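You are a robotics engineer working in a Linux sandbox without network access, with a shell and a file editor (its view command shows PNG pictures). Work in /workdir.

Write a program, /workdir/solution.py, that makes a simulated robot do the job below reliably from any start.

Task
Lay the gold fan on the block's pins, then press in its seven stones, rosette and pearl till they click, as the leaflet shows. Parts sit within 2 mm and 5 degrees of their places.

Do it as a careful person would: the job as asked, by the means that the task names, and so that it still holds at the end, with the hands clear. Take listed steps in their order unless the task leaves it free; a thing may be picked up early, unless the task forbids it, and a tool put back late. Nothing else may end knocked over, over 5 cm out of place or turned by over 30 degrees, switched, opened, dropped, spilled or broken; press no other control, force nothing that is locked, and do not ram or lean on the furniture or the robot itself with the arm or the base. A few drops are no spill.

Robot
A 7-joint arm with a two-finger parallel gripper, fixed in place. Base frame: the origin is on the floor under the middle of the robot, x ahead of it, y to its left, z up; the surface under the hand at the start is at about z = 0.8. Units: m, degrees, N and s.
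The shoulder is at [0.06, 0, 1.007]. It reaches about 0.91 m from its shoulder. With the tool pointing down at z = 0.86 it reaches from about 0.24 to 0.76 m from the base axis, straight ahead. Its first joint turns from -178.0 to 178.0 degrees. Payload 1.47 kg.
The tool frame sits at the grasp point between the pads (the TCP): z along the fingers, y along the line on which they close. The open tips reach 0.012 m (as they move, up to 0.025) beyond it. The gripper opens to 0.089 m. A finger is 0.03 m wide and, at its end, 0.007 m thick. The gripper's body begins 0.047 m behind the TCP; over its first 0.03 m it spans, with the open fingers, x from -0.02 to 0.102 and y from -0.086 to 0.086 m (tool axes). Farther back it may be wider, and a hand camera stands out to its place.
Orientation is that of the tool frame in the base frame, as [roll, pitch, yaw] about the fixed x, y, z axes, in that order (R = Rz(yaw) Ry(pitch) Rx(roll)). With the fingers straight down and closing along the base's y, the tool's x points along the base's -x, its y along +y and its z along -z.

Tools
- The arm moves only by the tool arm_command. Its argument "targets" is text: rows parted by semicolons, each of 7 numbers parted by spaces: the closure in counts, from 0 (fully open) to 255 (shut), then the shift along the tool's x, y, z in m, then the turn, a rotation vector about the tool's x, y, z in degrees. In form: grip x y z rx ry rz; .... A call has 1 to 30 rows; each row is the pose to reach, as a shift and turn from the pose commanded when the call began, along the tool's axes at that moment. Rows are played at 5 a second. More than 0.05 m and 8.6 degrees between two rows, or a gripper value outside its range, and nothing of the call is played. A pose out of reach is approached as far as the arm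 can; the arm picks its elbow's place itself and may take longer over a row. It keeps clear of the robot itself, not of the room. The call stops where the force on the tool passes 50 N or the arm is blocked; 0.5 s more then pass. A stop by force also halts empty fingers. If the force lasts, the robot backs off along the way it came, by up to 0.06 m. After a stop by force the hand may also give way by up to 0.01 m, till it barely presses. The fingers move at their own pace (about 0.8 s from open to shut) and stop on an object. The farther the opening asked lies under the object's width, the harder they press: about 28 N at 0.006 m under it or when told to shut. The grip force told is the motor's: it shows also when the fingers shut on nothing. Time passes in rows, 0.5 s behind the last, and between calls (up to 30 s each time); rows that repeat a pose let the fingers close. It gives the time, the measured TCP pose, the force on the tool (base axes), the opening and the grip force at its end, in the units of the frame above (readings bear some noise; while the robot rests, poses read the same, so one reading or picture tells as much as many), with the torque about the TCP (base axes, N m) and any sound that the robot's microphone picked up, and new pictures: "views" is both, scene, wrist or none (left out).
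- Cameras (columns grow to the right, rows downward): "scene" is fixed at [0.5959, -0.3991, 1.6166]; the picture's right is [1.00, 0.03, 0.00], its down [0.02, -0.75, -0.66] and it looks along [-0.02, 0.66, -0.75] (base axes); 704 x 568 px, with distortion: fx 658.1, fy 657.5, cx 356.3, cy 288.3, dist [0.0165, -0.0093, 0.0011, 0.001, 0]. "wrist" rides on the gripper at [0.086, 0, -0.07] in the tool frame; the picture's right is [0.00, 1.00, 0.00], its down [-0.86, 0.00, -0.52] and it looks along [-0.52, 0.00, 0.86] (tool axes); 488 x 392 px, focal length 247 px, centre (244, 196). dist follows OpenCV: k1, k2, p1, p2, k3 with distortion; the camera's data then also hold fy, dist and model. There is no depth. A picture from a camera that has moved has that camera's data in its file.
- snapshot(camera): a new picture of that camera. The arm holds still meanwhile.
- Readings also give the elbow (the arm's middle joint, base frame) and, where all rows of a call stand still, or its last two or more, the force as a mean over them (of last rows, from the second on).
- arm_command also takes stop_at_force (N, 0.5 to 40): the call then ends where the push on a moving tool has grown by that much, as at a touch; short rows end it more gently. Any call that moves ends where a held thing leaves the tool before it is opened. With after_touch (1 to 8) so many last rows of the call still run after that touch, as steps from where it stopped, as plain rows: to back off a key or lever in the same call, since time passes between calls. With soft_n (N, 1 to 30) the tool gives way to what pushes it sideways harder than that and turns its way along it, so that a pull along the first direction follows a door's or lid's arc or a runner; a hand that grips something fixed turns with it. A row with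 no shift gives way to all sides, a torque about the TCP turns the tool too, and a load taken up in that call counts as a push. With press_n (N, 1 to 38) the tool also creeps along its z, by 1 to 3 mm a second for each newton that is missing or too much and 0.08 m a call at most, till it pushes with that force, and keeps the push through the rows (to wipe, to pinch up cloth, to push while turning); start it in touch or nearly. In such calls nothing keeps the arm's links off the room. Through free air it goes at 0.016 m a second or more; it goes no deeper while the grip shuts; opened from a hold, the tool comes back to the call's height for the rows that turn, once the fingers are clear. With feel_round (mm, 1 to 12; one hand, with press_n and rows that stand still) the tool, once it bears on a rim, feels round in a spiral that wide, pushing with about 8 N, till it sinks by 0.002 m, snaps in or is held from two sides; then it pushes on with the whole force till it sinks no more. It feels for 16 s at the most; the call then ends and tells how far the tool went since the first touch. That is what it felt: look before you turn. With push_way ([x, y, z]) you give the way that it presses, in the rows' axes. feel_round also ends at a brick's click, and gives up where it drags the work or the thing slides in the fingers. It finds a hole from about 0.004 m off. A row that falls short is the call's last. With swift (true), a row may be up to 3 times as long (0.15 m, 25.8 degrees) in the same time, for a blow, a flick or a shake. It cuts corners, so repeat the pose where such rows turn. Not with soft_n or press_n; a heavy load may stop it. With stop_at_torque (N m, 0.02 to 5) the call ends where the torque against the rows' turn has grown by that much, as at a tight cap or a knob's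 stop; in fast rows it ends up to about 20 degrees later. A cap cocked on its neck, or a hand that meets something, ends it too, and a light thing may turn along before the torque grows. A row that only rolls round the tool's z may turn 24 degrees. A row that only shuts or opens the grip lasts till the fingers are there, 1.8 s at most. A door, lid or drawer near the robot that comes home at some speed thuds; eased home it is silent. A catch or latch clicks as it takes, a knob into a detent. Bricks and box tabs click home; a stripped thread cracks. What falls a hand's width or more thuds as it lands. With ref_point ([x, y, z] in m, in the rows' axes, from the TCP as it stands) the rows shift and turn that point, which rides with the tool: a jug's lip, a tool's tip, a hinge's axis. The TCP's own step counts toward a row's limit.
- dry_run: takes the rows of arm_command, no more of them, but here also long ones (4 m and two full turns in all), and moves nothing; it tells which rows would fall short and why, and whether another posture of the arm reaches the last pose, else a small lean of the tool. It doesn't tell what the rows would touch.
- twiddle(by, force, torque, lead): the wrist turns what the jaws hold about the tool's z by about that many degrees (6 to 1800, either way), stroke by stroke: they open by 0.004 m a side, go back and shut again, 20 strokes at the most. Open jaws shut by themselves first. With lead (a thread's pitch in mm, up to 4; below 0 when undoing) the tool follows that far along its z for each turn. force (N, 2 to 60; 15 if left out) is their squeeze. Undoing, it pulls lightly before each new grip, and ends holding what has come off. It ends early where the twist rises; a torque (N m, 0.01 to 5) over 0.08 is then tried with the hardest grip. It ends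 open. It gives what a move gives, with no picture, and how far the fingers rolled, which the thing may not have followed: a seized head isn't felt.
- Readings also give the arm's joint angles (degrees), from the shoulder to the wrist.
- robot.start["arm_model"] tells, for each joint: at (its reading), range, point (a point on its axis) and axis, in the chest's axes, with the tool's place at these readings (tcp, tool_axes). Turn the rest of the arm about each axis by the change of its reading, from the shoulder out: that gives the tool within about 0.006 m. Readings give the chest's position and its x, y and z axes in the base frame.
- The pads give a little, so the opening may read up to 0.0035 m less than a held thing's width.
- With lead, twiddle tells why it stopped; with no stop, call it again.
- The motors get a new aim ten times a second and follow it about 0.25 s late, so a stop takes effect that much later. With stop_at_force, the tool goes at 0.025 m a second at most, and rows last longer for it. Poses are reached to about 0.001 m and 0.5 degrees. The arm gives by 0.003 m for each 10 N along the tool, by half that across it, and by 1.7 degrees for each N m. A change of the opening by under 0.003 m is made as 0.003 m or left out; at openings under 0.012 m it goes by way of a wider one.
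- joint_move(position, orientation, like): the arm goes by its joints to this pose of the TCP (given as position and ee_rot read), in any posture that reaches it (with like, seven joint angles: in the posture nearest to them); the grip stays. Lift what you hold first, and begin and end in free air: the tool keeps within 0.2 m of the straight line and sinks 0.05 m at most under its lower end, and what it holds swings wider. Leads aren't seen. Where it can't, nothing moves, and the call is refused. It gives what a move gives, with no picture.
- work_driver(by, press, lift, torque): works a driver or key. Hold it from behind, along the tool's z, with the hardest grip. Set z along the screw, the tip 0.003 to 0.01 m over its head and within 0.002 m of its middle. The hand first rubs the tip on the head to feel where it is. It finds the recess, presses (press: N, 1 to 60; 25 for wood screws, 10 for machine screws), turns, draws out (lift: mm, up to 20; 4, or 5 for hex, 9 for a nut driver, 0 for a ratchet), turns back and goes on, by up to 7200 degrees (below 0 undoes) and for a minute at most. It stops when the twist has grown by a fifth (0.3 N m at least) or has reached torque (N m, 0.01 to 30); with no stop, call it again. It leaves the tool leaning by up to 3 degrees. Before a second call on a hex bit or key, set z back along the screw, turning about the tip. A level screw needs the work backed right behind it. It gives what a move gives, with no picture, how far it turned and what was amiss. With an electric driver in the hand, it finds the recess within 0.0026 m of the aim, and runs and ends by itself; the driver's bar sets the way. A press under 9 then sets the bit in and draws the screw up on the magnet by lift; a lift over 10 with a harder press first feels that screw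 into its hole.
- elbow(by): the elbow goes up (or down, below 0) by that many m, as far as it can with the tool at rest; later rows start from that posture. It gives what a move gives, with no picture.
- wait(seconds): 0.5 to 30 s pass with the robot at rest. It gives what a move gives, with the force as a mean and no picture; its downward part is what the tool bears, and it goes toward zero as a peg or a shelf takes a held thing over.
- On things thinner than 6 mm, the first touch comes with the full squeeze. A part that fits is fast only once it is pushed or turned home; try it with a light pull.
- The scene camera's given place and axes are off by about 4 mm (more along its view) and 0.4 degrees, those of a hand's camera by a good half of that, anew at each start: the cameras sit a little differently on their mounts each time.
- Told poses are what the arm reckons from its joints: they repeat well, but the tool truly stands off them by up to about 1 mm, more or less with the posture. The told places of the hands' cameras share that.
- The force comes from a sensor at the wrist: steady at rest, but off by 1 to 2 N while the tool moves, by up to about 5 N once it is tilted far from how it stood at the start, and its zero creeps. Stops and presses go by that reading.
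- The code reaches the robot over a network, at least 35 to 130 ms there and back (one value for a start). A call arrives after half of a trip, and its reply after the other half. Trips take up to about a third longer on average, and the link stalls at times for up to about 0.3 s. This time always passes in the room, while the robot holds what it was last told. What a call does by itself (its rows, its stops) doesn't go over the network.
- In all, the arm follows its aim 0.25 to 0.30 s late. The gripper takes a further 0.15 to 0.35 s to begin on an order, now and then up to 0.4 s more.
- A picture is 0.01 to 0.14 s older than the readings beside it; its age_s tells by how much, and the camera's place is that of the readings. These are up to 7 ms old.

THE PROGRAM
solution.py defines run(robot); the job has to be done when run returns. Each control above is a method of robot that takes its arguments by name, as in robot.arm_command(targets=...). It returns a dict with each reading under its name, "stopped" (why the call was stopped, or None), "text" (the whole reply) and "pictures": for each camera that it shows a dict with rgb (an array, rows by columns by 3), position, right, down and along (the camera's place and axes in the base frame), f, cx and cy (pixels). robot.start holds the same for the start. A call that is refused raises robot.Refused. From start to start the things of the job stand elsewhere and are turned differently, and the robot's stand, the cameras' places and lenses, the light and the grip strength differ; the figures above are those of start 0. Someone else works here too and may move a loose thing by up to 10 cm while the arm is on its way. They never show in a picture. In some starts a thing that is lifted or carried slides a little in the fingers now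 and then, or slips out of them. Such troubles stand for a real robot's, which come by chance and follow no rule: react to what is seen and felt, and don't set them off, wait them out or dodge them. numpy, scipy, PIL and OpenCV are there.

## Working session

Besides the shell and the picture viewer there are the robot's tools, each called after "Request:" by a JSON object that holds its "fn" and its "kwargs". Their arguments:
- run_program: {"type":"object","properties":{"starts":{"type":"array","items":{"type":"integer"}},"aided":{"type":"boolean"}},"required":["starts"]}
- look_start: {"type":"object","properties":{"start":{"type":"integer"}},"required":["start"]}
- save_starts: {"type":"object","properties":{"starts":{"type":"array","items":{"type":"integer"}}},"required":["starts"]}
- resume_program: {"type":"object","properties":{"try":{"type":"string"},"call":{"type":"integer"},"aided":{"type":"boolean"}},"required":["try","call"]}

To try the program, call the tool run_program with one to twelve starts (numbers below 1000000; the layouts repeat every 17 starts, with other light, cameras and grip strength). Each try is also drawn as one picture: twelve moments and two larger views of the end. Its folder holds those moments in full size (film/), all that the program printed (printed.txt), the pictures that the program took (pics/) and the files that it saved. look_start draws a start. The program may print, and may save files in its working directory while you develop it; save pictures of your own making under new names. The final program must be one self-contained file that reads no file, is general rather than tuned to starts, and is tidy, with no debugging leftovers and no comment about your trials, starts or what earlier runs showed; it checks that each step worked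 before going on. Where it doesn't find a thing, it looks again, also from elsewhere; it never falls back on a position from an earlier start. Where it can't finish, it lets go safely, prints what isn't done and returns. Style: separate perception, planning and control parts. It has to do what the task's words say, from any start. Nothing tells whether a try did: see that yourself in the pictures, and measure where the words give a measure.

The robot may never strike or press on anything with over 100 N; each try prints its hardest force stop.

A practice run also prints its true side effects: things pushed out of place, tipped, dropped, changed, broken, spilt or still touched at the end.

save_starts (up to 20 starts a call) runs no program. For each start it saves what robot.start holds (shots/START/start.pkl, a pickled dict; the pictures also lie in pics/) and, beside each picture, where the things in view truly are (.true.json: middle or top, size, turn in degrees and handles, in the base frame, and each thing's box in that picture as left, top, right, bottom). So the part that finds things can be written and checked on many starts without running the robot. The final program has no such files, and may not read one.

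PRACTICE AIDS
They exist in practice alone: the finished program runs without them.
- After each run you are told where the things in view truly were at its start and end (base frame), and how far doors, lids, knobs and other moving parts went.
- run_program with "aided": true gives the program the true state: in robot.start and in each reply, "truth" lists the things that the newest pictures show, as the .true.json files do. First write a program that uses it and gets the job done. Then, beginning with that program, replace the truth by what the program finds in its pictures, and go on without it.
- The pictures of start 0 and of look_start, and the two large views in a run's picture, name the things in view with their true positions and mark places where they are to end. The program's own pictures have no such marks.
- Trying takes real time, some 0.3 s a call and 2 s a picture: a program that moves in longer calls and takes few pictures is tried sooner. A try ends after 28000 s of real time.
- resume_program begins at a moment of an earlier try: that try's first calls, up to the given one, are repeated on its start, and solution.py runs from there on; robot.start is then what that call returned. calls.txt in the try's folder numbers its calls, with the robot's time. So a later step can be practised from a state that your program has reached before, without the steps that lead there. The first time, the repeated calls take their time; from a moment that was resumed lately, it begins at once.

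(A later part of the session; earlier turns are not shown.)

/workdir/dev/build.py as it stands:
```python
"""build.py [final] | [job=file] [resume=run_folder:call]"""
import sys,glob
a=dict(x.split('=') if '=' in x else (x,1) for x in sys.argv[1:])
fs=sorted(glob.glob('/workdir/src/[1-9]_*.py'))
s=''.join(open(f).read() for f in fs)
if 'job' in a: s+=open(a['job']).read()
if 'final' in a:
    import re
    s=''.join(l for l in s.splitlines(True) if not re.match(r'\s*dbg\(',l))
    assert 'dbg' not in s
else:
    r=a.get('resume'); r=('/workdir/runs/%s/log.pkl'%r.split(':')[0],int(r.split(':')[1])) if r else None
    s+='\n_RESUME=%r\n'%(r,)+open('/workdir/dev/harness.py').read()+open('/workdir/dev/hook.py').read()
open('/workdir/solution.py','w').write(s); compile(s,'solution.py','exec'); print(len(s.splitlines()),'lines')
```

```bash
cd /workdir; cat src/3_planning.py
```

```text
# =============================================================================
# Planning
# =============================================================================

SHOULDER = np.array([0.06, 0.0, 1.007])
WIDEST_SWIVEL = 130   # of the camera from straight outwards; past it the elbow swings round
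SIDE_SWIVEL = 70      # here the camera sees the fan best, and the hand can lean far without the wrist flipping
EASY_REACH, LONGEST_REACH = 0.628, 0.645   # from the shoulder to the middle of the wrist


def fingers_down(camera_heading, lean=0.0):
    """Tool axes; lean points the fingers that far towards the camera's side."""
    return turn(0, 0, camera_heading) @ np.diag([1.0, -1, -1]) @ turn(0, lean, 0)


def bearing(point):
    return heading(np.subtract(point, SHOULDER))


def swivel(tool):
    return wrap(tool.yaw - bearing(tool.position))


def stretch(tool):
    """The distance from the shoulder to the middle of the wrist."""
    flange = tool((0, 0, -0.247))
    outwards = (flange - SHOULDER) * (1, 1, 0)
    wrist = flange - 0.076 * unit(outwards - tool.axes[:, 2] * (outwards @ tool.axes[:, 2]))
    return np.linalg.norm(wrist - SHOULDER)


def within_reach(tool, longest=EASY_REACH):
    """The more the hand leans, the less it may swivel, so that the wrist stays on the robot's side."""
    lean = 180 - tool.tilt
    return abs(swivel(tool)) <= WIDEST_SWIVEL - lean and 0.2 < stretch(tool) < longest


def filled(corners, spacing):
    """A grid of points that fills a box."""
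    axes = [np.linspace(low, high, int(np.ceil((high - low) / step / MM)) + 1)
            for low, high, step in zip(corners.min(axis=0), corners.max(axis=0), spacing)]
    return np.stack(np.meshgrid(*axes), -1).reshape(-1, 3)


@functools.lru_cache(maxsize=64)
def hand_points(opening):
    """Points of the hand in the tool's frame, and the margin that each is to keep."""
    section = [(0, 24), (0, 12), (0, 0), (3.5, 0), *np.linspace((7, 0), (17, 13), 7), (19, 25)]
    fingers = np.array([(x * MM, side * (opening / 2 + out * MM), tip_reach(opening) - back * MM)
                        for x in range(-15, 16, 3) for side in (-1, 1) for out, back in section])
    groups = ([(fingers, 1 * MM)]
              + [(filled(piece, (10, 10, 20)), 4 * MM) for piece in link_boxes(opening)]
              + [(filled(piece, (20, 20, 40)), 10 * MM) for piece in BODY_BOXES])
    return (np.vstack([points for points, _ in groups]),
            np.concatenate([np.full(len(points), margin) for points, margin in groups]))


class Obstacles:
    """The bench's things as upright prisms, each a top height and a sideways distance."""

    def __init__(self, bench, without=None):
        self.bench, self.prisms = bench, []
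        self._add_box(bench.block, BLOCK, 0)
        for pin in PINS:
            self._add_post(bench.block(pin), PIN_RADIUS, PIN_HEIGHT)
        if bench.mat:
            self._add_box(bench.mat, MAT, 0)
        if bench.fan:
            self._add_fan_plate(bench.fan.pose)
        for part in bench.loose:
            if part is not without and part.trust > 0.25:
                self._add_part(part)
        for part in bench.seated:   # these are fast, so the hand may pass closer over them
            dome = 0 if part.kind in (FAN, ROSETTE) else 0.8 * part.kind.radius
            self._add_post(part.pose.position, part.kind.radius, part.kind.height - 1 * MM, dome)
        self.prisms.append((np.inf, lambda points: inset(bench.frame.local(points), HAND_AREA)))
        if bench.leaflet:
            self.prisms.append((TABLE_Z + LEAFLET[:, 2].max(), self._from_leaflet))

    def _add_box(self, pose, corners, top):
        self.prisms.append((pose.position[2] + top, lambda points: -inset(pose.local(points), corners)))

    def _add_post(self, foot, radius, height, dome=0.0):
        def from_post(points):
            up = np.clip((points[:, 2] - foot[2] - height - 2 * MM) / dome + 1, 0, 1) if dome else 0
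            return np.linalg.norm(points[:, :2] - foot[:2], axis=1) - radius * np.sqrt(1 - up ** 2)

        self.prisms.append((foot[2] + height, from_post))

    def _add_part(self, part):
        if part.kind is FAN or part.pose.tilt < 8:
            self._add_post(part.pose.position, part.kind.radius, part.kind.height)
        else:
            body = part.body() - part.grip_point
            self._add_post(part.grip_point, np.linalg.norm(body[:, :2], axis=1).max(), body[:, 2].max())

    def _add_fan_plate(self, pose):
        def from_plate(points):
            local = pose.local(points)
            return np.maximum(beyond_plate(local), 10 * (local[:, 2] - PLATE_TOP - 0.5 * MM))

        self.prisms.append((pose(FAN.body)[:, 2].max() + PLATE_TOP, from_plate))
        self.prisms.append((pose.position[2] + RIM_TOP - 1.5 * MM,   # the fingertips may touch the sockets' rims
                            lambda points: beyond(pose.local(points), SOCKETS) - 3 * MM))

    def _from_leaflet(self, points):
        x, y, z = self.bench.leaflet.local(points).T
        half, _, top = LEAFLET.max(axis=0)
        slope = LEAFLET[1, 1] / top
        return np.maximum(np.abs(x) - half, (slope * z - y) / np.hypot(1, slope))

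    def gap(self, points, margins):
        """The least sideways room that is left beyond the points' margins."""
        lowest = points[:, 2] - margins
        if lowest.min() < TABLE_Z:
            return -1.0
        room = 1.0
        for top, distance in self.prisms:
            under = lowest < top
            if under.any():
                room = min(room, (distance(points[under]) - margins[under]).min())
        return room

    def hand_gap(self, tool, opening, extra=0.0):
        points, margins = hand_points(round(opening, 3))
        return self.gap(tool(points), margins + extra)


@dataclass
class Grasp:
    tool: Pose
    opening: float   # on the way in
    direct: bool     # it can take the part straight to its place


AMPLE_ROOM = 6 * MM
RELEASE_SPARE = 6 * MM
GRIP_DEPTH = 3 * MM     # of the fingertips beyond the grip point
CARRY_HEIGHT = 21 * MM  # just clears the loose parts


def holding_pose(part, camera_heading, offset, depth, lean):
    """The tool's pose that has the part's grip point offset along the pads' width."""
    axes = fingers_down(camera_heading, lean)
    return Pose(part.grip_point - axes @ (offset, 0, tip_reach(2 * part.kind.radius) - depth), axes)


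def gripped(part, tool):
    """The part in the tool's frame, once the pads have centred it and squared it up."""
    pose = tool.inverse() @ part.pose
    grip_point, axis = pose(UP * part.kind.grip_height) * (1, 0, 1), pose.axes[:, 2]
    squared = unit(axis * ((1, 0, 1) if abs(axis[1]) < 0.7 else (0, 1, 0)))
    axes = Rotation.align_vectors([squared], [axis])[0].as_matrix() @ pose.axes
    return Part(part.kind, Pose(grip_point - axes @ UP * part.kind.grip_height, axes))


@functools.lru_cache(maxsize=8)
def leaning_hand(width):
    """The leans at which a part may be set down, the way up at each, and how low the hand reaches."""
    leans = np.arange(-32, 61)
    ups = np.array([fingers_down(0, lean)[2] for lean in leans])
    lowest = [(points @ ups.T - margins[:, None]).min(axis=0)
              for points, margins in map(hand_points, (width, width + RELEASE_SPARE))]
    return leans, ups, np.min(lowest, axis=0) - 0.3 * MM


def plan_stance(held):
    """How to set a held part down: so that it stands or, failing that, so that it lies on its side.

    Gives the cost of that, and the surface under it as a pose in the tool's frame.
    """
    leans, ups, hand_floor = leaning_hand(2 * held.kind.radius)
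    part_floor = (held.body() @ ups.T).min(axis=0)
    fall = np.maximum(part_floor - hand_floor, 0)
    tilts = np.degrees(np.arccos(np.clip(ups @ held.pose.axes[:, 2], -1, 1)))
    costs = MM * (np.interp(tilts, (0, 33, 45, 80, 100, 130), (0, 6, 20, 15, 17, 40)) + 0.02 * np.abs(leans)) + fall
    best = np.argmin(costs)
    ground = held.grip_point + ups[best] * (part_floor[best] - fall[best] - held.grip_point @ ups[best])
    return costs[best], Pose(ground, fingers_down(0, leans[best]).T)


def grasp_turns(part):
    """(camera heading, cost) of the ways to turn the hand on a part."""
    if part.kind is FAN:   # pads that face the plate keep it from drooping
        return [(part.pose.yaw + angle, abs(wrap(angle, 180)) / 20 * MM) for angle in range(0, 360, 10)]
    if 15 < part.pose.tilt < 165:   # a pad on either side of it is best
        return [(heading(part.pose.axes[:, 2]) + angle, min(abs(wrap(angle, 180)), 30) / 10 * MM)
                for angle in range(0, 360, 15)]
    return [(part.pose.yaw + angle, abs(wrap(angle, 30)) * MM * (part.kind is ROSETTE))   # a pad on two petals
            for angle in range(0, 360, 6)]


def grasp_options(part, depths, leans, righting):
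    """(cost, tool pose, grip) of the ways to hold a part, the cheapest first; equal grips suit a place alike.

    righting says that the way in which it can then be set down counts too.
    """
    options = []
    for offset, depth, lean in itertools.product(MM * np.array([0, 5, -5, 8, -8, 10, -10, 12, -12]), depths, leans):
        grip_cost = (offset / (5.8 * MM)) ** 2 + ((max(depths) - depth) / (2.2 * MM)) ** 2 + abs(lean) / 6
        for camera_heading, cost in grasp_turns(part):
            tool = holding_pose(part, camera_heading, offset, depth, lean)
            if righting:
                cost += plan_stance(Part(part.kind, tool.inverse() @ part.pose))[0]
            grip = (round(wrap(camera_heading - part.pose.yaw, part.kind.period or 1)), offset, depth, lean)
            options.append((cost + grip_cost * MM, tool, grip))
    return sorted(options, key=lambda option: option[0])


def posture_cost(tool, best_swivels=(0,)):
    off = min(abs(swivel(tool) - best) for best in best_swivels)
    return off / 150 * MM + max(stretch(tool) - EASY_REACH, 0) / 3


def plan_seat(obstacles, kind, place, in_hand, leeway=0.0, best_swivels=(SIDE_SWIVEL, -SIDE_SWIVEL)):
    """(merit, tool pose) of the roomiest way to bring a held part to a place, or (-1, None).

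    leeway is the room that is kept spare, for a part that comes to sit differently in the fingers.
    """
    best = (-1.0, None)
    tools = [place @ Pose.flat((0, 0, 0), angle) @ in_hand.inverse()
             for angle in range(0, 360, int(kind.period) or 6)]
    for cost, tool in sorted(((posture_cost(tool, best_swivels), tool) for tool in tools), key=lambda pair: pair[0]):
        if AMPLE_ROOM - cost > best[0] and within_reach(tool.shifted(UP * 0.02), LONGEST_REACH - 4 * leeway):
            room = min(obstacles.hand_gap(tool, 2 * kind.radius + spare) for spare in (0, RELEASE_SPARE))
            merit = min(room, AMPLE_ROOM) - cost
            if room > leeway - 0.7 * MM and merit > best[0]:
                best = (merit, tool)
    return best


def best_grasp(obstacles, part, place, options, dislike):
    """The roomiest of the options that also lets the part be brought to the place, if there is one."""
    best, best_merit, at_place = None, -0.5, {}
    for cost, tool, grip in options:
        if AMPLE_ROOM - cost <= best_merit:
            break
        cost += posture_cost(tool) + dislike(tool)
        if AMPLE_ROOM - cost <= best_merit or not (within_reach(tool) and within_reach(tool.shifted(UP * 0.05))):
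            continue
        width = 2 * part.kind.radius
        if part.kind is not FAN and part.pose.tilt > 15:
            width = max(width, 2 * np.abs(tool.local(part.body())[:, 1]).max())
        if obstacles.hand_gap(tool, width) < 0:
            continue
        gaps = [(obstacles.hand_gap(tool, width + spare), spare) for spare in (12 * MM, 8 * MM, 5 * MM)]
        room, spare = max((min(gap + MM, spare / 2) if gap > 0 else -1, spare) for gap, spare in gaps)
        if place and room - cost > best_merit:
            if grip not in at_place:
                at_place[grip] = plan_seat(obstacles, part.kind, place, tool.inverse() @ part.pose, 0.7 * MM)[0]
            room = min(room, at_place[grip] + 2 * MM)
        if room - cost > best_merit:
            best, best_merit = Grasp(tool, width + spare, bool(place)), room - cost
    return best


def plan_grasp(bench, part, place, misses, near=None):
    """A grasp that suits the place or, failing that, one to move the part to a better spot.

    misses are the tool poses of grasps that have just failed, and near is one to prefer.
    """
    def dislike(tool):
        like_misses = sum(abs(wrap(tool.yaw - miss.yaw, 180)) < 20 for miss in misses)
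        return like_misses * 3 * MM + (1 * MM if near and abs(wrap(tool.yaw - near.yaw)) > 4 else 0)

    obstacles, grasp = Obstacles(bench, without=part), None
    in_the_open = part.kind is FAN or not bench.on_block(part)
    if in_the_open and bench.stands_level(part) and not misses:
        upright = Pose(place.position + UP * 0.05, fingers_down(bearing(place.position)))
        leans = (0,) if stretch(upright) < LONGEST_REACH else (0, 4, 8, 12)
        grasp = best_grasp(obstacles, part, place, grasp_options(part, (GRIP_DEPTH,), leans, False), dislike)
    if grasp:
        return grasp
    leans = (0, 8, 14, 20, 26, 33, 42) + ((-6, -12, -20) if part.pose.tilt > 15 else ())
    options = grasp_options(part, MM * np.array([6, 4.5, 3, 2]), leans, in_the_open and part.pose.tilt > 15)
    return best_grasp(obstacles, part, None, options, dislike)


def plan_put_down(bench, held, tool):
    """The tool's pose that sets the held part on the nearest level, open spot, or None.

    A part that will lie is left with its top to the side, from where it can be stood up next.
    """
    obstacles, stance = Obstacles(bench), plan_stance(held)[1]
    top = stance.inverse() @ held.pose
    if top.tilt > 45:
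        best_swivels = [wrap(side - heading(top.axes[:, 2])) for side in (SIDE_SWIVEL, -SIDE_SWIVEL)]
    else:
        best_swivels = [np.copysign(SIDE_SWIVEL if stance.tilt < 165 else 0, swivel(tool))]
    spots = bench.frame(filled(SPARE_AREA, (10, 10, 1)))
    spots = spots[np.argsort(np.linalg.norm((spots - tool(held.grip_point))[:, :2], axis=1))]
    spots[:, 2] = bench.level(spots)
    sole = stance.local(held.body()) * (1, 1, 0)
    for room, yaw in itertools.product((1.3, 1.1), (tool.yaw, bearing(tool.position))):
        around = lathe([(radius, 0) for radius in np.linspace(0, 25 * room ** 2, 5)], sides=16)
        for spot in spots[spots[:, 2] < bench.block.position[2]]:
            place = Pose.flat(spot, yaw)
            points, farther = place(np.vstack([sole * room, around]) + UP * MM), spot + unit(spot - SHOULDER) * 0.01
            if (within_reach(Pose(farther + UP * 0.1, fingers_down(bearing(spot))))
                    and inset(bench.frame.local(points), SPARE_AREA).min() > -0.02 * (held.kind is FAN)
                    and (held.kind is FAN or np.ptp(bench.level(place(sole * 1.5 * room))) == 0)
                    and obstacles.gap(points + UP * MAT_HEIGHT, np.zeros(len(points))) > 2 * MM):
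                goal = plan_seat(obstacles, held.kind, place, stance, 5 * MM, best_swivels)[1]
                if goal and (stance.tilt > 150 or room < 1.2 or abs(swivel(goal) - best_swivels[0]) < 20):
                    return goal
    return None


def between(start, goal, longest=0.04, widest=7.5):
    """Tool poses in even steps up to the goal; the camera never swings past the robot's side."""
    first, last = (bearing(tool.position) + swivel(tool) for tool in (start, goal))
    rest = turn(0, 0, -first) @ start.axes
    tip = Rotation.from_matrix(rest.T @ turn(0, 0, -last) @ goal.axes).as_rotvec(degrees=True)
    shift = goal.position - start.position
    count = int(np.ceil(max(np.linalg.norm(shift) / longest,
                            (abs(last - first) + np.linalg.norm(tip)) / widest, 1)))
    return [Pose(start.position + share * shift,
                 turn(0, 0, first + share * (last - first)) @ rest @ turn(*(share * tip)))
            for share in np.arange(1, count + 1) / count]


def plan_route(obstacles, start, goal, opening, load=None):
    """Waypoints of a clear way, which climbs over what stands in it; a repeated one is a pause.

    A load (points in the tool's frame) is carried low and slowly, so that it stays put if it slips out.
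    """
    def clear(tool, extra):
        return (obstacles.hand_gap(tool, opening, extra) > 0
                and (load is None or obstacles.gap(tool(load), np.full(len(load), 5 * MM)) > 0))

    def lift_needed(tool):
        least = 0 if load is None else max(TABLE_Z + CARRY_HEIGHT - tool(load)[:, 2].min(), 0)
        lifts = least + MM * np.array([0, 3, 6, 9, 13, 18, 24, 32, 45, 60, 80, 110, 150, 210])
        return next((lift for extra in (4 * MM, 0) for lift in lifts if clear(tool.shifted(UP * lift), extra)), 1.0)

    def in_lane(tool):
        spot = obstacles.bench.frame.local(tool.position)
        return Pose(obstacles.bench.frame((spot[0], -0.1, spot[2])), tool.axes)

    low, high = sorted((start.position[2], goal.position[2]))
    step = (12 if load is None else 4) * MM
    first, last = (Pose((*tool.position[:2], max(tool.position[2], min(high, low + 0.04)) if load is None else low),
                        tool.axes) for tool in (start, goal))
    turn_there = [Pose(last.position, axes) for axes in (first.axes, fingers_down(first.yaw), fingers_down(last.yaw))]
    for via in ([], [in_lane(first), in_lane(last)], turn_there):
        corners = [first, *via, last]
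        line = corners[:1] + [tool for a, b in zip(corners, corners[1:]) for tool in between(a, b, step, 2.5)]
        index = np.arange(len(line))
        ramp = 0.7 * step * np.maximum(np.abs(index[:, None] - index) - 3, 0)
        lifts = (np.array([lift_needed(tool) for tool in line]) - ramp).max(axis=1)
        line = [tool.shifted(UP * lift) for tool, lift in zip(line, lifts)]
        if max(map(stretch, line)) < max(LONGEST_REACH, stretch(start)) + 2 * MM:
            return [line[0], *line[:-1:3], line[-1], line[-1], goal]
    return None


def viewpoint(point, height, camera_heading, ahead=0.0, lean=0.0):
    """The tool's pose that has the camera this high, and the point this far ahead of it."""
    axes = fingers_down(camera_heading, lean)
    camera = point + UP * height + turn(0, 0, camera_heading) @ (ahead, 0, 0)
    return Pose(camera - axes @ CAMERA_MOUNT.position, axes)


def plan_look(bench, point, heights, camera_heading, ahead, opening):
    """A clear pose for looking at a point, with the camera as near to that heading as can be."""
    obstacles = Obstacles(bench)
    for lean, height, off in itertools.product((0, 15), heights, (0, 30, -30, 60, -60, 90, -90, 135, -135, 180)):
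        tool = viewpoint(point, height, camera_heading + off, ahead, lean)
        if within_reach(tool) and obstacles.hand_gap(tool, opening, extra=8 * MM) > 0:
            return tool
    return None


def along_bench(frame, spot, height, side=1):
    """A look along the bench from over a spot of the bench's frame."""
    point = np.append(frame((*spot, 0))[:2], TABLE_Z)
    outwards = bearing(point)
    return viewpoint(point, height, outwards + np.clip(wrap(frame.yaw + 90 + 90 * side - outwards), -105, 105))


def survey_poses(frame):
    return [along_bench(frame, (x, -0.06), 0.3) for x in (-0.2, 0.0, 0.22)]


def search_poses(bench, around):
    """Looks for a missing part: round the point where it last was, then all over from both sides."""
    poses = [] if around is None else [
        plan_look(bench, around, (0.24, 0.3), bearing(around) + side, 0.05, FULL_OPENING / 2) for side in (90, -90)]
    poses += survey_poses(bench.frame)
    poses += [along_bench(bench.frame, spot, 0.22, side=-1)
              for spot in ((0.46, -0.1), (0.3, -0.1), (0.14, -0.1), (0.0, 0.05), (-0.05, -0.1))]
    obstacles = Obstacles(bench)
    return [tool for tool in poses
            if tool and within_reach(tool) and obstacles.hand_gap(tool, FULL_OPENING, extra=8 * MM) > 0]


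def sweep_poses(start):
    """High looks all round the robot's front, the nearest first."""
    for outwards in sorted(range(-120, 121, 30), key=lambda angle: abs(angle - bearing(start))):
        yield Pose(SHOULDER + turn(0, 0, outwards) @ (0.4, 0, 0.14), fingers_down(outwards + 90))
```

```bash
cd /workdir; cat src/4_arm.py src/5_job.py
```

```text
# =============================================================================
# Control
# =============================================================================

class Trouble(Exception):
    """A step did not work out."""


class Arm:
    """The robot's controls in terms of poses in the base frame."""

    def __init__(self, robot):
        self.robot, self.reading = robot, robot.start
        self.closure = 0
        self.mount_error = Pose()
        self.snaps = 0

    @property
    def pose(self):
        axes = Rotation.from_euler("xyz", self.reading["ee_rot"], degrees=True).as_matrix()
        return Pose(self.reading["position"], axes)

    @property
    def opening(self):
        return self.reading["grip_width"]

    @property
    def twisted(self):
        """Whether the wrist has flipped into its other posture, in which it reaches less far."""
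        roll, bend = self.reading["joint angles"][4:6]
        return abs(roll) > 90 or bend < 0

    def call(self, control, **arguments):
        try:
            return getattr(self.robot, control)(**arguments)
        except self.robot.Refused as refusal:
            raise Trouble(f"the robot refused: {refusal}") from refusal

    def play(self, poses, start=None, **options):
        """One call with a row for each pose; gives why it stopped, or None."""
        start, rows = (start or self.pose).inverse(), []
        for pose in poses:
            step = start @ pose
            numbers = (*step.position, *Rotation.from_matrix(step.axes).as_rotvec(degrees=True))
            rows.append(" ".join([str(self.closure), *(f"{number:.5f}" for number in numbers)]))
        self.reading = self.call("arm_command", targets="; ".join(rows), **options)
        self.snaps += any(sound in str(self.reading.get("heard")) for sound in ("snap", "click"))
        return self.reading["stopped"]

    def follow(self, waypoints, longest=0.045):
        """Go through the waypoints in free air."""
        rows = [row for a, b in zip([self.pose, *waypoints], waypoints) for row in between(a, b, longest)]
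        rows.append(rows[-1])
        for chunk in np.array_split(np.array(rows), -(-len(rows) // 23)):
            self.move(chunk)

    def move(self, poses, start=None):
        if self.play(poses, start):
            raise Trouble("the arm " + self.reading["stopped"].split(";")[0])

    def nudge(self, goal, start=None):
        """Go exactly to a pose close by; the arm ignores tiny steps, so it takes a detour."""
        detour = goal.shifted(MM * np.array([3, 3, 3]))
        self.move([*between(start or self.pose, detour, 0.02), detour, goal, goal, goal], start)

    def feel(self, shift, force):
        """Move by the shift until something is touched; tells whether it was."""
        return bool(self.play(between(self.pose, self.pose.shifted(shift), 3 * MM), stop_at_force=force))

    def press(self, force):
        """Push straight down until the force is reached, then ease off.

        The arm bends outwards under load, so its aim goes inwards as well.
        """
        way = -UP - 0.28 * unit((self.pose.position - SHOULDER) * (1, 1, 0))
        self.play([self.pose.shifted(way * step * 1.6 * MM) for step in range(1, 31)], stop_at_force=force)

    def set_opening(self, opening):
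        self.closure = int(np.clip(round(255 * (1 - opening / FULL_OPENING)), 0, 255))
        self.play([self.pose] * 2)

    def straighten_to(self, tool):
        """Go to a pose by the joints, with the elbow up in the arm's plane."""
        self.reading = self.call(
            "joint_move", position=tool.position.tolist(),
            orientation=Rotation.from_matrix(tool.axes).as_euler("xyz", degrees=True).tolist(),
            like=[bearing(tool.position), 20, 0, 100, 0, 70, -swivel(tool)])

    def look(self):
        picture = self.call("snapshot", camera="wrist")["pictures"]["wrist"]
        return View(picture, self.opening, self.mount_error)


class Job:
    """The steps of the job, each checked before the next."""

    def __init__(self, robot):
        self.robot, self.arm = robot, Arm(robot)
        self.bench = None
        self.held = None        # a Part whose pose is in the tool's frame
        self.held_width = 0.0   # the opening when it was gripped
        self.last_seen = None   # where the part that is being worked on last was
        self.misses = []        # the tool poses of the grasps that have failed since the last good one
        self.block_sides = itertools.cycle((0, 180, 60, 120))

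    # --- Moving ---

    def go(self, goal):
        if goal is None:
            raise Trouble("there is no room for the hand")
        route = plan_route(Obstacles(self.bench), self.arm.pose, goal, self.arm.opening, self.held and self.held.body())
        if route is None:
            raise Trouble("there is no clear way")
        self.arm.follow(route, 0.02 if self.held else 0.045)
        if np.linalg.norm(self.arm.pose.position - goal.position) > 5 * MM:
            raise Trouble("the arm fell short")

    def rise(self, height):
        self.arm.follow([self.arm.pose.shifted(UP * height)], 0.02)

    def look_at(self, point, heights, camera_heading, ahead):
        self.go(plan_look(self.bench, point, heights, camera_heading, ahead, self.arm.opening))
        return self.arm.look()

    # --- Getting to know the bench ---

    def find_block(self):
        """Roughly, from the first pictures or else from a sweep round the robot."""
        pictures, here = self.robot.start["pictures"], self.arm.pose.position
        views = [View(pictures["scene"]), View(pictures["wrist"], self.arm.opening)]
        self.arm.straighten_to(Pose((*here[:2], max(here[2], TABLE_Z + 0.3)), fingers_down(bearing(here) + 90)))
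        for tool in [None, *sweep_poses(here)]:
            if tool:
                self.arm.follow([tool])
                views = [self.arm.look()]
            block = best_block(views)
            if block:
                return block
        raise Trouble("the block is nowhere to be seen")

    def survey(self):
        rough, views = self.find_block(), []
        for tool in survey_poses(facing_robot(rough)):
            self.arm.follow([tool])
            views.append(self.arm.look())
        self.bench = bench = Bench(fit_block(views, best_block(views) or rough, (10, 10, 0, 0, 0, 3)).pose)
        bench.leaflet = find_leaflet(views, bench.frame)
        any(bench.note_fan(view) for view in views)
        self.calibrate()
        for view in views:
            view.camera = view.told @ self.arm.mount_error
        bench.leaflet, bench.mat = find_leaflet(views, bench.frame), find_mat(views, bench.frame)
        self.measure_block()
        for view in views:
            bench.note(view)
        dbg('leaflet', bench.leaflet and bench.frame.local(bench.leaflet.position) * 1000, 'mat', bench.mat and bench.frame.local(bench.mat.position) * 1000, [(p.kind.name[:3], round(float(p.trust), 1)) for p in bench.loose])

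    def calibrate(self):
        """Find how the hand camera sits on its mount, by looking at the fan from three sides."""
        for _ in range(4):
            views, fits = [], []
            for side in (100, 0, -100):
                middle = self.seek(FAN).pose((0, 0.025, 0))
                view = self.look_at(middle, (0.17, 0.22), bearing(middle) + side, 0.06)
                if not self.bench.note_fan(view):
                    self.bench.loose.remove(self.bench.fan)
                    continue
                views.append(view)
                fits.append(fit_fan([view], self.bench.fan.pose, (5, 5, 3, 1, 1, 3)))
            if len(views) == 3:
                mount_error, pose, disagreement = calibrate_mount(views, fits)
                dbg('mount', mount_error.position * 1000, disagreement * 1000, [round(f.support, 2) for f in fits], P(pose))
                if disagreement < 1 * MM and np.linalg.norm(mount_error.position) < 10 * MM:
                    self.arm.mount_error, self.bench.fan.pose = mount_error, pose
                    return
        raise Trouble("the looks at the fan disagree")

    def measure_block(self):
        bench = self.bench
        for side in itertools.islice(self.block_sides, 4):
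            view = self.look_at(bench.block(BLOCK.mean(axis=0) * (1, 1, 0)), (0.17, 0.22), bench.frame.yaw + side, 0.07)
            fit = fit_block([view], best_block([view]) or bench.block, (5, 5, 0, 0, 0, 2),
                            bench.fan.solids() if bench.fan else [])
            dbg('block', P(fit.pose), fit.support, fit.count)
            if fit.support > 0.55:
                bench.block, bench.frame = pins_to_front(view, fit.pose), facing_robot(fit.pose)
                return
        raise Trouble("the block's edges do not show")

    # --- Finding a part ---

    def seek(self, kind):
        """The likeliest loose part of a kind, after looking about if one is missing."""
        bench = self.bench
        for tool in search_poses(bench, self.last_seen):
            if not bench.lacks(kind):
                break
            self.go(tool)
            (bench.note_fan if kind is FAN else bench.note)(self.arm.look())
        part = bench.likeliest(kind, self.arm.pose.position)
        if not part:
            raise Trouble(f"no {kind.name} is to be seen")
        return part

    def approach(self, part, place):
        """Measure a part from two sides, stop over it and give the grasp."""
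        kind, bench, arm = part.kind, self.bench, self.arm
        self.last_seen = part.pose.position
        grasp = plan_grasp(bench, part, place, self.misses)
        camera_heading = grasp.tool.yaw if grasp else bearing(part.pose.position)
        arm.set_opening(grasp.opening if grasp else 2 * kind.radius)
        if kind is FAN:
            views = [self.look_at(part.pose((0, 0.025, 0)), (0.17, 0.22), camera_heading, 0.06)]
        else:
            views = [self.look_at(part.pose.position, (0.14, 0.18, 0.24), camera_heading, 0.015)]
        shows = part in ([bench.note_fan(views[0])] if kind is FAN else bench.note(views[0]))
        for _ in range(4):
            fit = shows and measure(views, part, bench)
            if not fit or min(fit.shares) < 0.3:
                bench.forget(part)
                raise Trouble(f"the {kind.name} is not where it was")
            dbg(kind.name, len(views), P(fit.pose), fit.support, fit.count, 'level', bench.level(fit.pose.position) * 1000)
            part.pose = fit.pose
            grasp = plan_grasp(bench, part, place, self.misses, near=arm.pose)
            if not grasp:
                bench.forget(part)
                raise Trouble(f"the {kind.name} cannot be gripped where it lies")
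            if len(views) > 1 and Pose(axes=arm.pose.axes.T @ grasp.tool.axes).angle < 20:
                break
            self.go(grasp.tool.shifted(UP * 0.025))
            views[1:] = [arm.look()]
            bench.note(views[1])
            part.pose = fit.pose
        return grasp

    # --- Handling a part ---

    def grip(self, part, grasp):
        arm, kind = self.arm, part.kind
        dbg('grasp', P(grasp.tool), grasp.opening * 1000, grasp.direct, grasp.tool.local(part.grip_point) * 1000)
        if abs(arm.opening - grasp.opening) > 1.5 * MM:
            arm.set_opening(grasp.opening)
        arm.nudge(grasp.tool.shifted(UP * 0.015))
        self.misses.append(grasp.tool)
        if arm.feel(-UP * 0.015, 5) and arm.pose.local(part.grip_point)[2] > tip_reach(2 * kind.radius) - 1.5 * MM:
            raise Trouble(f"the fingers met something over the {kind.name}")
        arm.set_opening(0)
        if abs(arm.opening - 2 * kind.radius) > 4.5 * MM:
            raise Trouble(f"the fingers closed to {arm.opening / MM:.0f} mm instead of on the {kind.name}")
        self.held, self.held_width = gripped(part, arm.look().tool), arm.opening
        self.bench.forget(part)
        self.rise(0.012)
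        self.misses.clear()

    @property
    def slipped(self):
        return self.held and self.arm.opening < self.held.kind.radius

    def check_hold(self, view):
        """Bring the held part's pose up to date; it may have slid in the fingers."""
        if self.slipped:
            raise Trouble(f"the {self.held.kind.name} has slipped out")
        fit = measure_held(view, self.held, turned=abs(self.arm.opening - self.held_width) > 0.25 * MM)
        dbg('held', self.held.pose.position * 1000, '->', view.tool.local(fit.pose.position) * 1000, fit.pose.tilt, fit.support, fit.count)
        if fit.support > 0.45:
            self.held.pose = view.tool.inverse() @ fit.pose

    def release(self):
        """Let the held part go, and give it with its pose in the base frame."""
        part, self.held = Part(self.held.kind, self.arm.pose @ self.held.pose, trust=2.0), None
        self.arm.set_opening(self.arm.opening + RELEASE_SPARE)
        return part

    def put_down(self):
        """Stand the held part on an open spot close by."""
        goal = plan_put_down(self.bench, self.held, self.arm.pose)
        dbg('spot', goal and P(goal), goal and swivel(goal), plan_stance(self.held)[0] * 1000, (plan_stance(self.held)[1].inverse() @ self.held.pose).tilt)
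        self.go(goal and goal.shifted(UP * 0.008))
        self.arm.feel(-UP * 0.016, 3)
        part = self.release()
        part.pose = resting(part, self.bench, direction=part.pose.yaw)
        self.bench.loose.append(part)
        dbg('joints', self.arm.reading['joint angles'])
        self.rise(0.022)
        self.go(plan_look(self.bench, part.pose.position, (0.14, 0.18, 0.24), goal.yaw, 0.015, self.arm.opening))

    def untwist(self):
        if self.arm.twisted:
            dbg('untwist', self.arm.reading['joint angles'])
            high = next(sweep_poses(self.arm.pose.position))
            self.arm.follow([self.arm.pose.shifted(UP * 0.1), high])
            self.arm.straighten_to(high)

    def fetch(self, kind, place):
        """End up holding a part of this kind in a way that suits the place."""
        for _ in range(6):
            self.untwist()
            part = self.seek(kind)
            grasp = self.approach(part, place)
            self.grip(part, grasp)
            if grasp.direct:
                return
            self.put_down()
        raise Trouble(f"the {kind.name} could not be taken up well")

    def bring_over(self, place, height):
        """Hold the part over a place, and give the view from there."""
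        for _ in range(2):
            planned = self.held.pose
            tool = plan_seat(Obstacles(self.bench), self.held.kind, place, planned)[1]
            self.go(tool and tool.shifted(UP * height))
            self.arm.nudge(tool.shifted(UP * height))
            view = self.arm.look()
            self.check_hold(view)
            if np.linalg.norm(self.held.pose.position - planned.position) < 3 * MM:
                break
        return view

    def lower(self, view, place, clear):
        """Line the held part up this far over the place and lower it; gives how high it stopped."""
        now = view.tool @ self.held.pose
        period = self.held.kind.period
        yaw = now.yaw + wrap(place.yaw - now.yaw, period) if period else now.yaw
        self.arm.nudge(Pose.flat(place.position + UP * clear, yaw) @ self.held.pose.inverse(), view.tool)
        self.arm.feel(-UP * (clear + 6 * MM), 6)
        if self.slipped:
            raise Trouble(f"the {self.held.kind.name} has slipped out")
        return self.arm.pose(self.held.pose.position)[2] - place.position[2]

    def push_home(self, part):
        """Press on the top of a part with the shut fingers; tells whether it is home."""
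        arm, snaps = self.arm, self.arm.snaps
        self.rise(0.016)
        arm.set_opening(0)
        top, tip = part.pose(UP * (part.kind.height + SNAP_TRAVEL)), UP * tip_reach(0)
        arm.nudge(Pose(top + UP * 4 * MM - arm.pose.axes @ tip, arm.pose.axes))
        arm.feel(-UP * 0.01, 4)
        high = arm.pose(tip)[2] - top[2]
        if not -2.5 * MM < high < 2 * MM:
            return False
        for force in (24, 34):
            arm.press(force)
            dbg('push', force, high * 1000, (arm.pose(tip)[2] - top[2]) * 1000, arm.snaps - snaps, arm.reading['wrist_force'])
            if arm.snaps > snaps:
                return True
        return high < -SNAP_TRAVEL / 2   # it was down already

    # --- The leaflet's steps ---

    def lay_fan(self):
        bench = self.bench
        self.fetch(FAN, bench.block)
        view = self.bring_over(bench.block, PIN_HEIGHT + 6 * MM)
        high = self.lower(view, bench.block, PIN_HEIGHT + 3 * MM)
        dbg('fan high', high * 1000)
        if high > 4 * MM:
            self.recover()
            self.measure_block()
            raise Trouble("the fan does not go over the pins")
        bench.loose.append(self.release())
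        self.rise(0.05)
        fit = fit_fan([self.arm.look()], bench.block, (2, 2, 2, 2, 2, 2), look="bright")
        off = bench.block.inverse() @ fit.pose
        dbg('fan off', P(off), fit.support, fit.count)
        if fit.support < 0.4 or np.linalg.norm(off.position) > 3 * MM or off.tilt > 2.5 or abs(off.yaw) > 2.5:
            raise Trouble("the fan does not lie flat on the pins")
        bench.forget(bench.fan)
        bench.seated.append(Part(FAN, Pose.flat((*fit.pose.position[:2], bench.block.position[2]), fit.pose.yaw)))

    def set_part(self, kind, spot):
        arm, bench = self.arm, self.bench
        self.fetch(kind, bench.fan.pose @ Pose(spot))
        view = self.bring_over(bench.fan.pose @ Pose(spot), 0.016)
        covers = [s for part in bench.seated[1:] for s in part.solids()] + [view.tool(s) for s in self.held.solids()]
        fit = fit_fan([view], bench.fan.pose, (1, 1, 0.2, 0, 0, 0.4), covers, look="bright")
        dbg('fan', (fit.pose.position - bench.fan.pose.position) * 1000, fit.pose.yaw - bench.fan.pose.yaw, fit.support, fit.count)
        place = (fit.pose if fit.support > 0.5 and fit.count > 60 else bench.fan.pose) @ Pose(spot)
        place.position[2] = bench.block.position[2] + spot[2]
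        snaps = arm.snaps
        high = self.lower(view, place, 9 * MM if kind is ROSETTE else 6.5 * MM) - SNAP_TRAVEL
        dbg('high', high * 1000, arm.reading['wrist_force'])
        if kind is not ROSETTE and arm.snaps == snaps and high < 4 * MM:
            arm.press(20)
            dbg('pressed', (arm.pose(self.held.pose.position) - place.position) * 1000, arm.snaps - snaps, arm.reading['wrist_force'], arm.reading['stopped'][:30] if arm.reading['stopped'] else None)
        if arm.snaps == snaps and high > 2.5 * MM:
            raise Trouble(f"the {kind.name} does not go into its place")
        part = self.release()
        part.pose = place
        if arm.snaps == snaps and not self.push_home(part):
            bench.loose.append(part)
            raise Trouble(f"the {kind.name} did not click")
        bench.seated.append(part)
        self.rise(0.02)

    # --- When things go wrong ---

    def recover(self):
        """Get the hand empty and clear."""
        if self.slipped:
            self.last_seen, self.held = self.arm.pose(self.held.pose.position), None
            self.last_seen[2] = TABLE_Z
        if self.held:
            self.rise(0.012)
            self.put_down()
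        elif self.arm.pose.position[2] < TABLE_Z + 0.09:
            self.arm.set_opening(self.arm.opening + RELEASE_SPARE)
            self.rise(0.03)

    def attempt(self, step):
        """Do a step, beginning it anew after a trouble; tells whether it is done."""
        for tries in range(10):
            try:
                if tries:
                    self.recover()
                step()
                return True
            except Trouble as trouble:
                print(f"Trouble: {trouble}.")
                dbg('trouble', trouble)
        return False

    def withdraw(self):
        """Set down whatever is still held, right where it is, and lift the hand clear."""
        if self.held and not self.slipped:
            any(self.arm.feel(-UP * 0.06, 3) for _ in range(4))
            self.release()
        self.rise(0.1)


def run(robot):
    job = Job(robot)
    steps = [("looking over the bench", job.survey), ("fan", job.lay_fan)]
    steps += [(kind.name, functools.partial(job.set_part, kind, spot)) for kind, spot in SETTINGS]
    while steps and job.attempt(steps[0][1]):
        steps.pop(0)
    job.attempt(job.withdraw)
    if steps:
        print("Not done: " + ", ".join(name for name, _ in steps) + ".")
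    else:
        print("Done: the fan lies on its pins and all nine parts are pressed home.")
```

```bash
cd /workdir; cp -r src dev/src_v3; python3 dev/build.py job=dev/job7.py; ls runs | tail -5; cat dev/harness.py dev/hook.py
```

```text
1874 lines
025_start50
025_start51
025_start52
025_start53
025_start54


# ---- development harness (not part of the final program) ----
import pickle as _pk, time as _time, traceback as _tb
class _Rec:
    def __init__(s, robot, old=None, upto=0):
        s._r = robot; s.log = []; s.old = old; s.upto = upto
        s.start = _unpack(old[0]['reply']) if old else robot.start
        s.Refused = robot.Refused if robot is not None else KeyError
        s.log.append(dict(name='start', kw={}, reply=_pack(s.start)))
    def __getattr__(s, name):
        def call(**kw):
            n = len(s.log)
            if s.old and n <= s.upto:
                if n >= len(s.old): raise SystemExit('log ended')
                e = s.old[n]
                if e['name'] != name: raise SystemExit('replay diverged at %d: %s vs %s' % (n, name, e['name']))
                s.log.append(e)
                if e.get('refused'): raise s.Refused(e['refused'])
                return _unpack(e['reply'])
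            try: r = getattr(s._r, name)(**kw)
            except s.Refused as x:
                s.log.append(dict(name=name, kw=kw, refused=str(x), reply={})); raise
            s.log.append(dict(name=name, kw=kw, reply=_pack(r)))
            return r
        return call
def _pack(r):
    r = dict(r)
    r['pictures'] = {k: dict(p, rgb=cv2.imencode('.png', np.asarray(p['rgb']))[1]) for k, p in (r.get('pictures') or {}).items()}
    return r
def _unpack(r):
    r = dict(r)
    r['pictures'] = {k: dict(p, rgb=cv2.imdecode(p['rgb'], 1)) for k, p in r['pictures'].items()}
    return r
def P(p): return np.r_[p.position*1000, p.yaw, p.tilt]
def Q(p): return np.r_[p.position*1000, Rotation.from_matrix(p.axes).as_euler('xyz',degrees=True)]
_run = run
_REC = None; _DBG = []; _LOUD = False
def dbg(*a):
    _DBG.append(' '.join(map(str,('[%d]' % (len(_REC.log) - 1 if _REC else -1), *[np.round(x, 2) if isinstance(x, (float, np.ndarray, np.floating)) else x for x in a]))))
    if _LOUD: print(_DBG[-1])
def run(robot):
    global _REC, _LOUD
    _LOUD = robot is None
    np.set_printoptions(suppress=True, linewidth=200, precision=2)
    old = _pk.load(open(_RESUME[0], 'rb')) if _RESUME else None
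    _REC = _Rec(robot, old, _RESUME[1] if _RESUME else 0)
    try: _run(_REC)
    except Exception: _tb.print_exc(file=__import__('sys').stdout)
    finally:
        if robot is not None: _pk.dump(_REC.log, open('log.pkl', 'wb')); _pk.dump(_CAPS[1:], open('caps.pkl', 'wb')); open('dbg.txt','w').write('\n'.join(_DBG)+'\n')

_CAPS = []
def _hook():
    global measure
    look, init, meas = Arm.look, Job.__init__, measure
    def my_look(self):
        v = look(self); v.n = len(_REC.log) - 1; return v
    def my_init(self, robot):
        init(self, robot); _CAPS.append(self)
    def raw(p): return p and (p.position.copy(), p.axes.copy())
    def my_measure(views, part, *a, **k):
        job = _CAPS[0]; b = job.bench; guess = raw(part.pose)
        fit = meas(views, part, *a, **k)
        _CAPS.append(dict(ns=[v.n for v in views], kind=part.kind.name, guess=guess, res=raw(fit.pose), mount=raw(job.arm.mount_error),
                          block=raw(b.block), mat=raw(b.mat), seated=[(p.kind.name, raw(p.pose)) for p in b.seated]))
        return fit
    Arm.look, Job.__init__, measure = my_look, my_init, my_measure
_hook()
```

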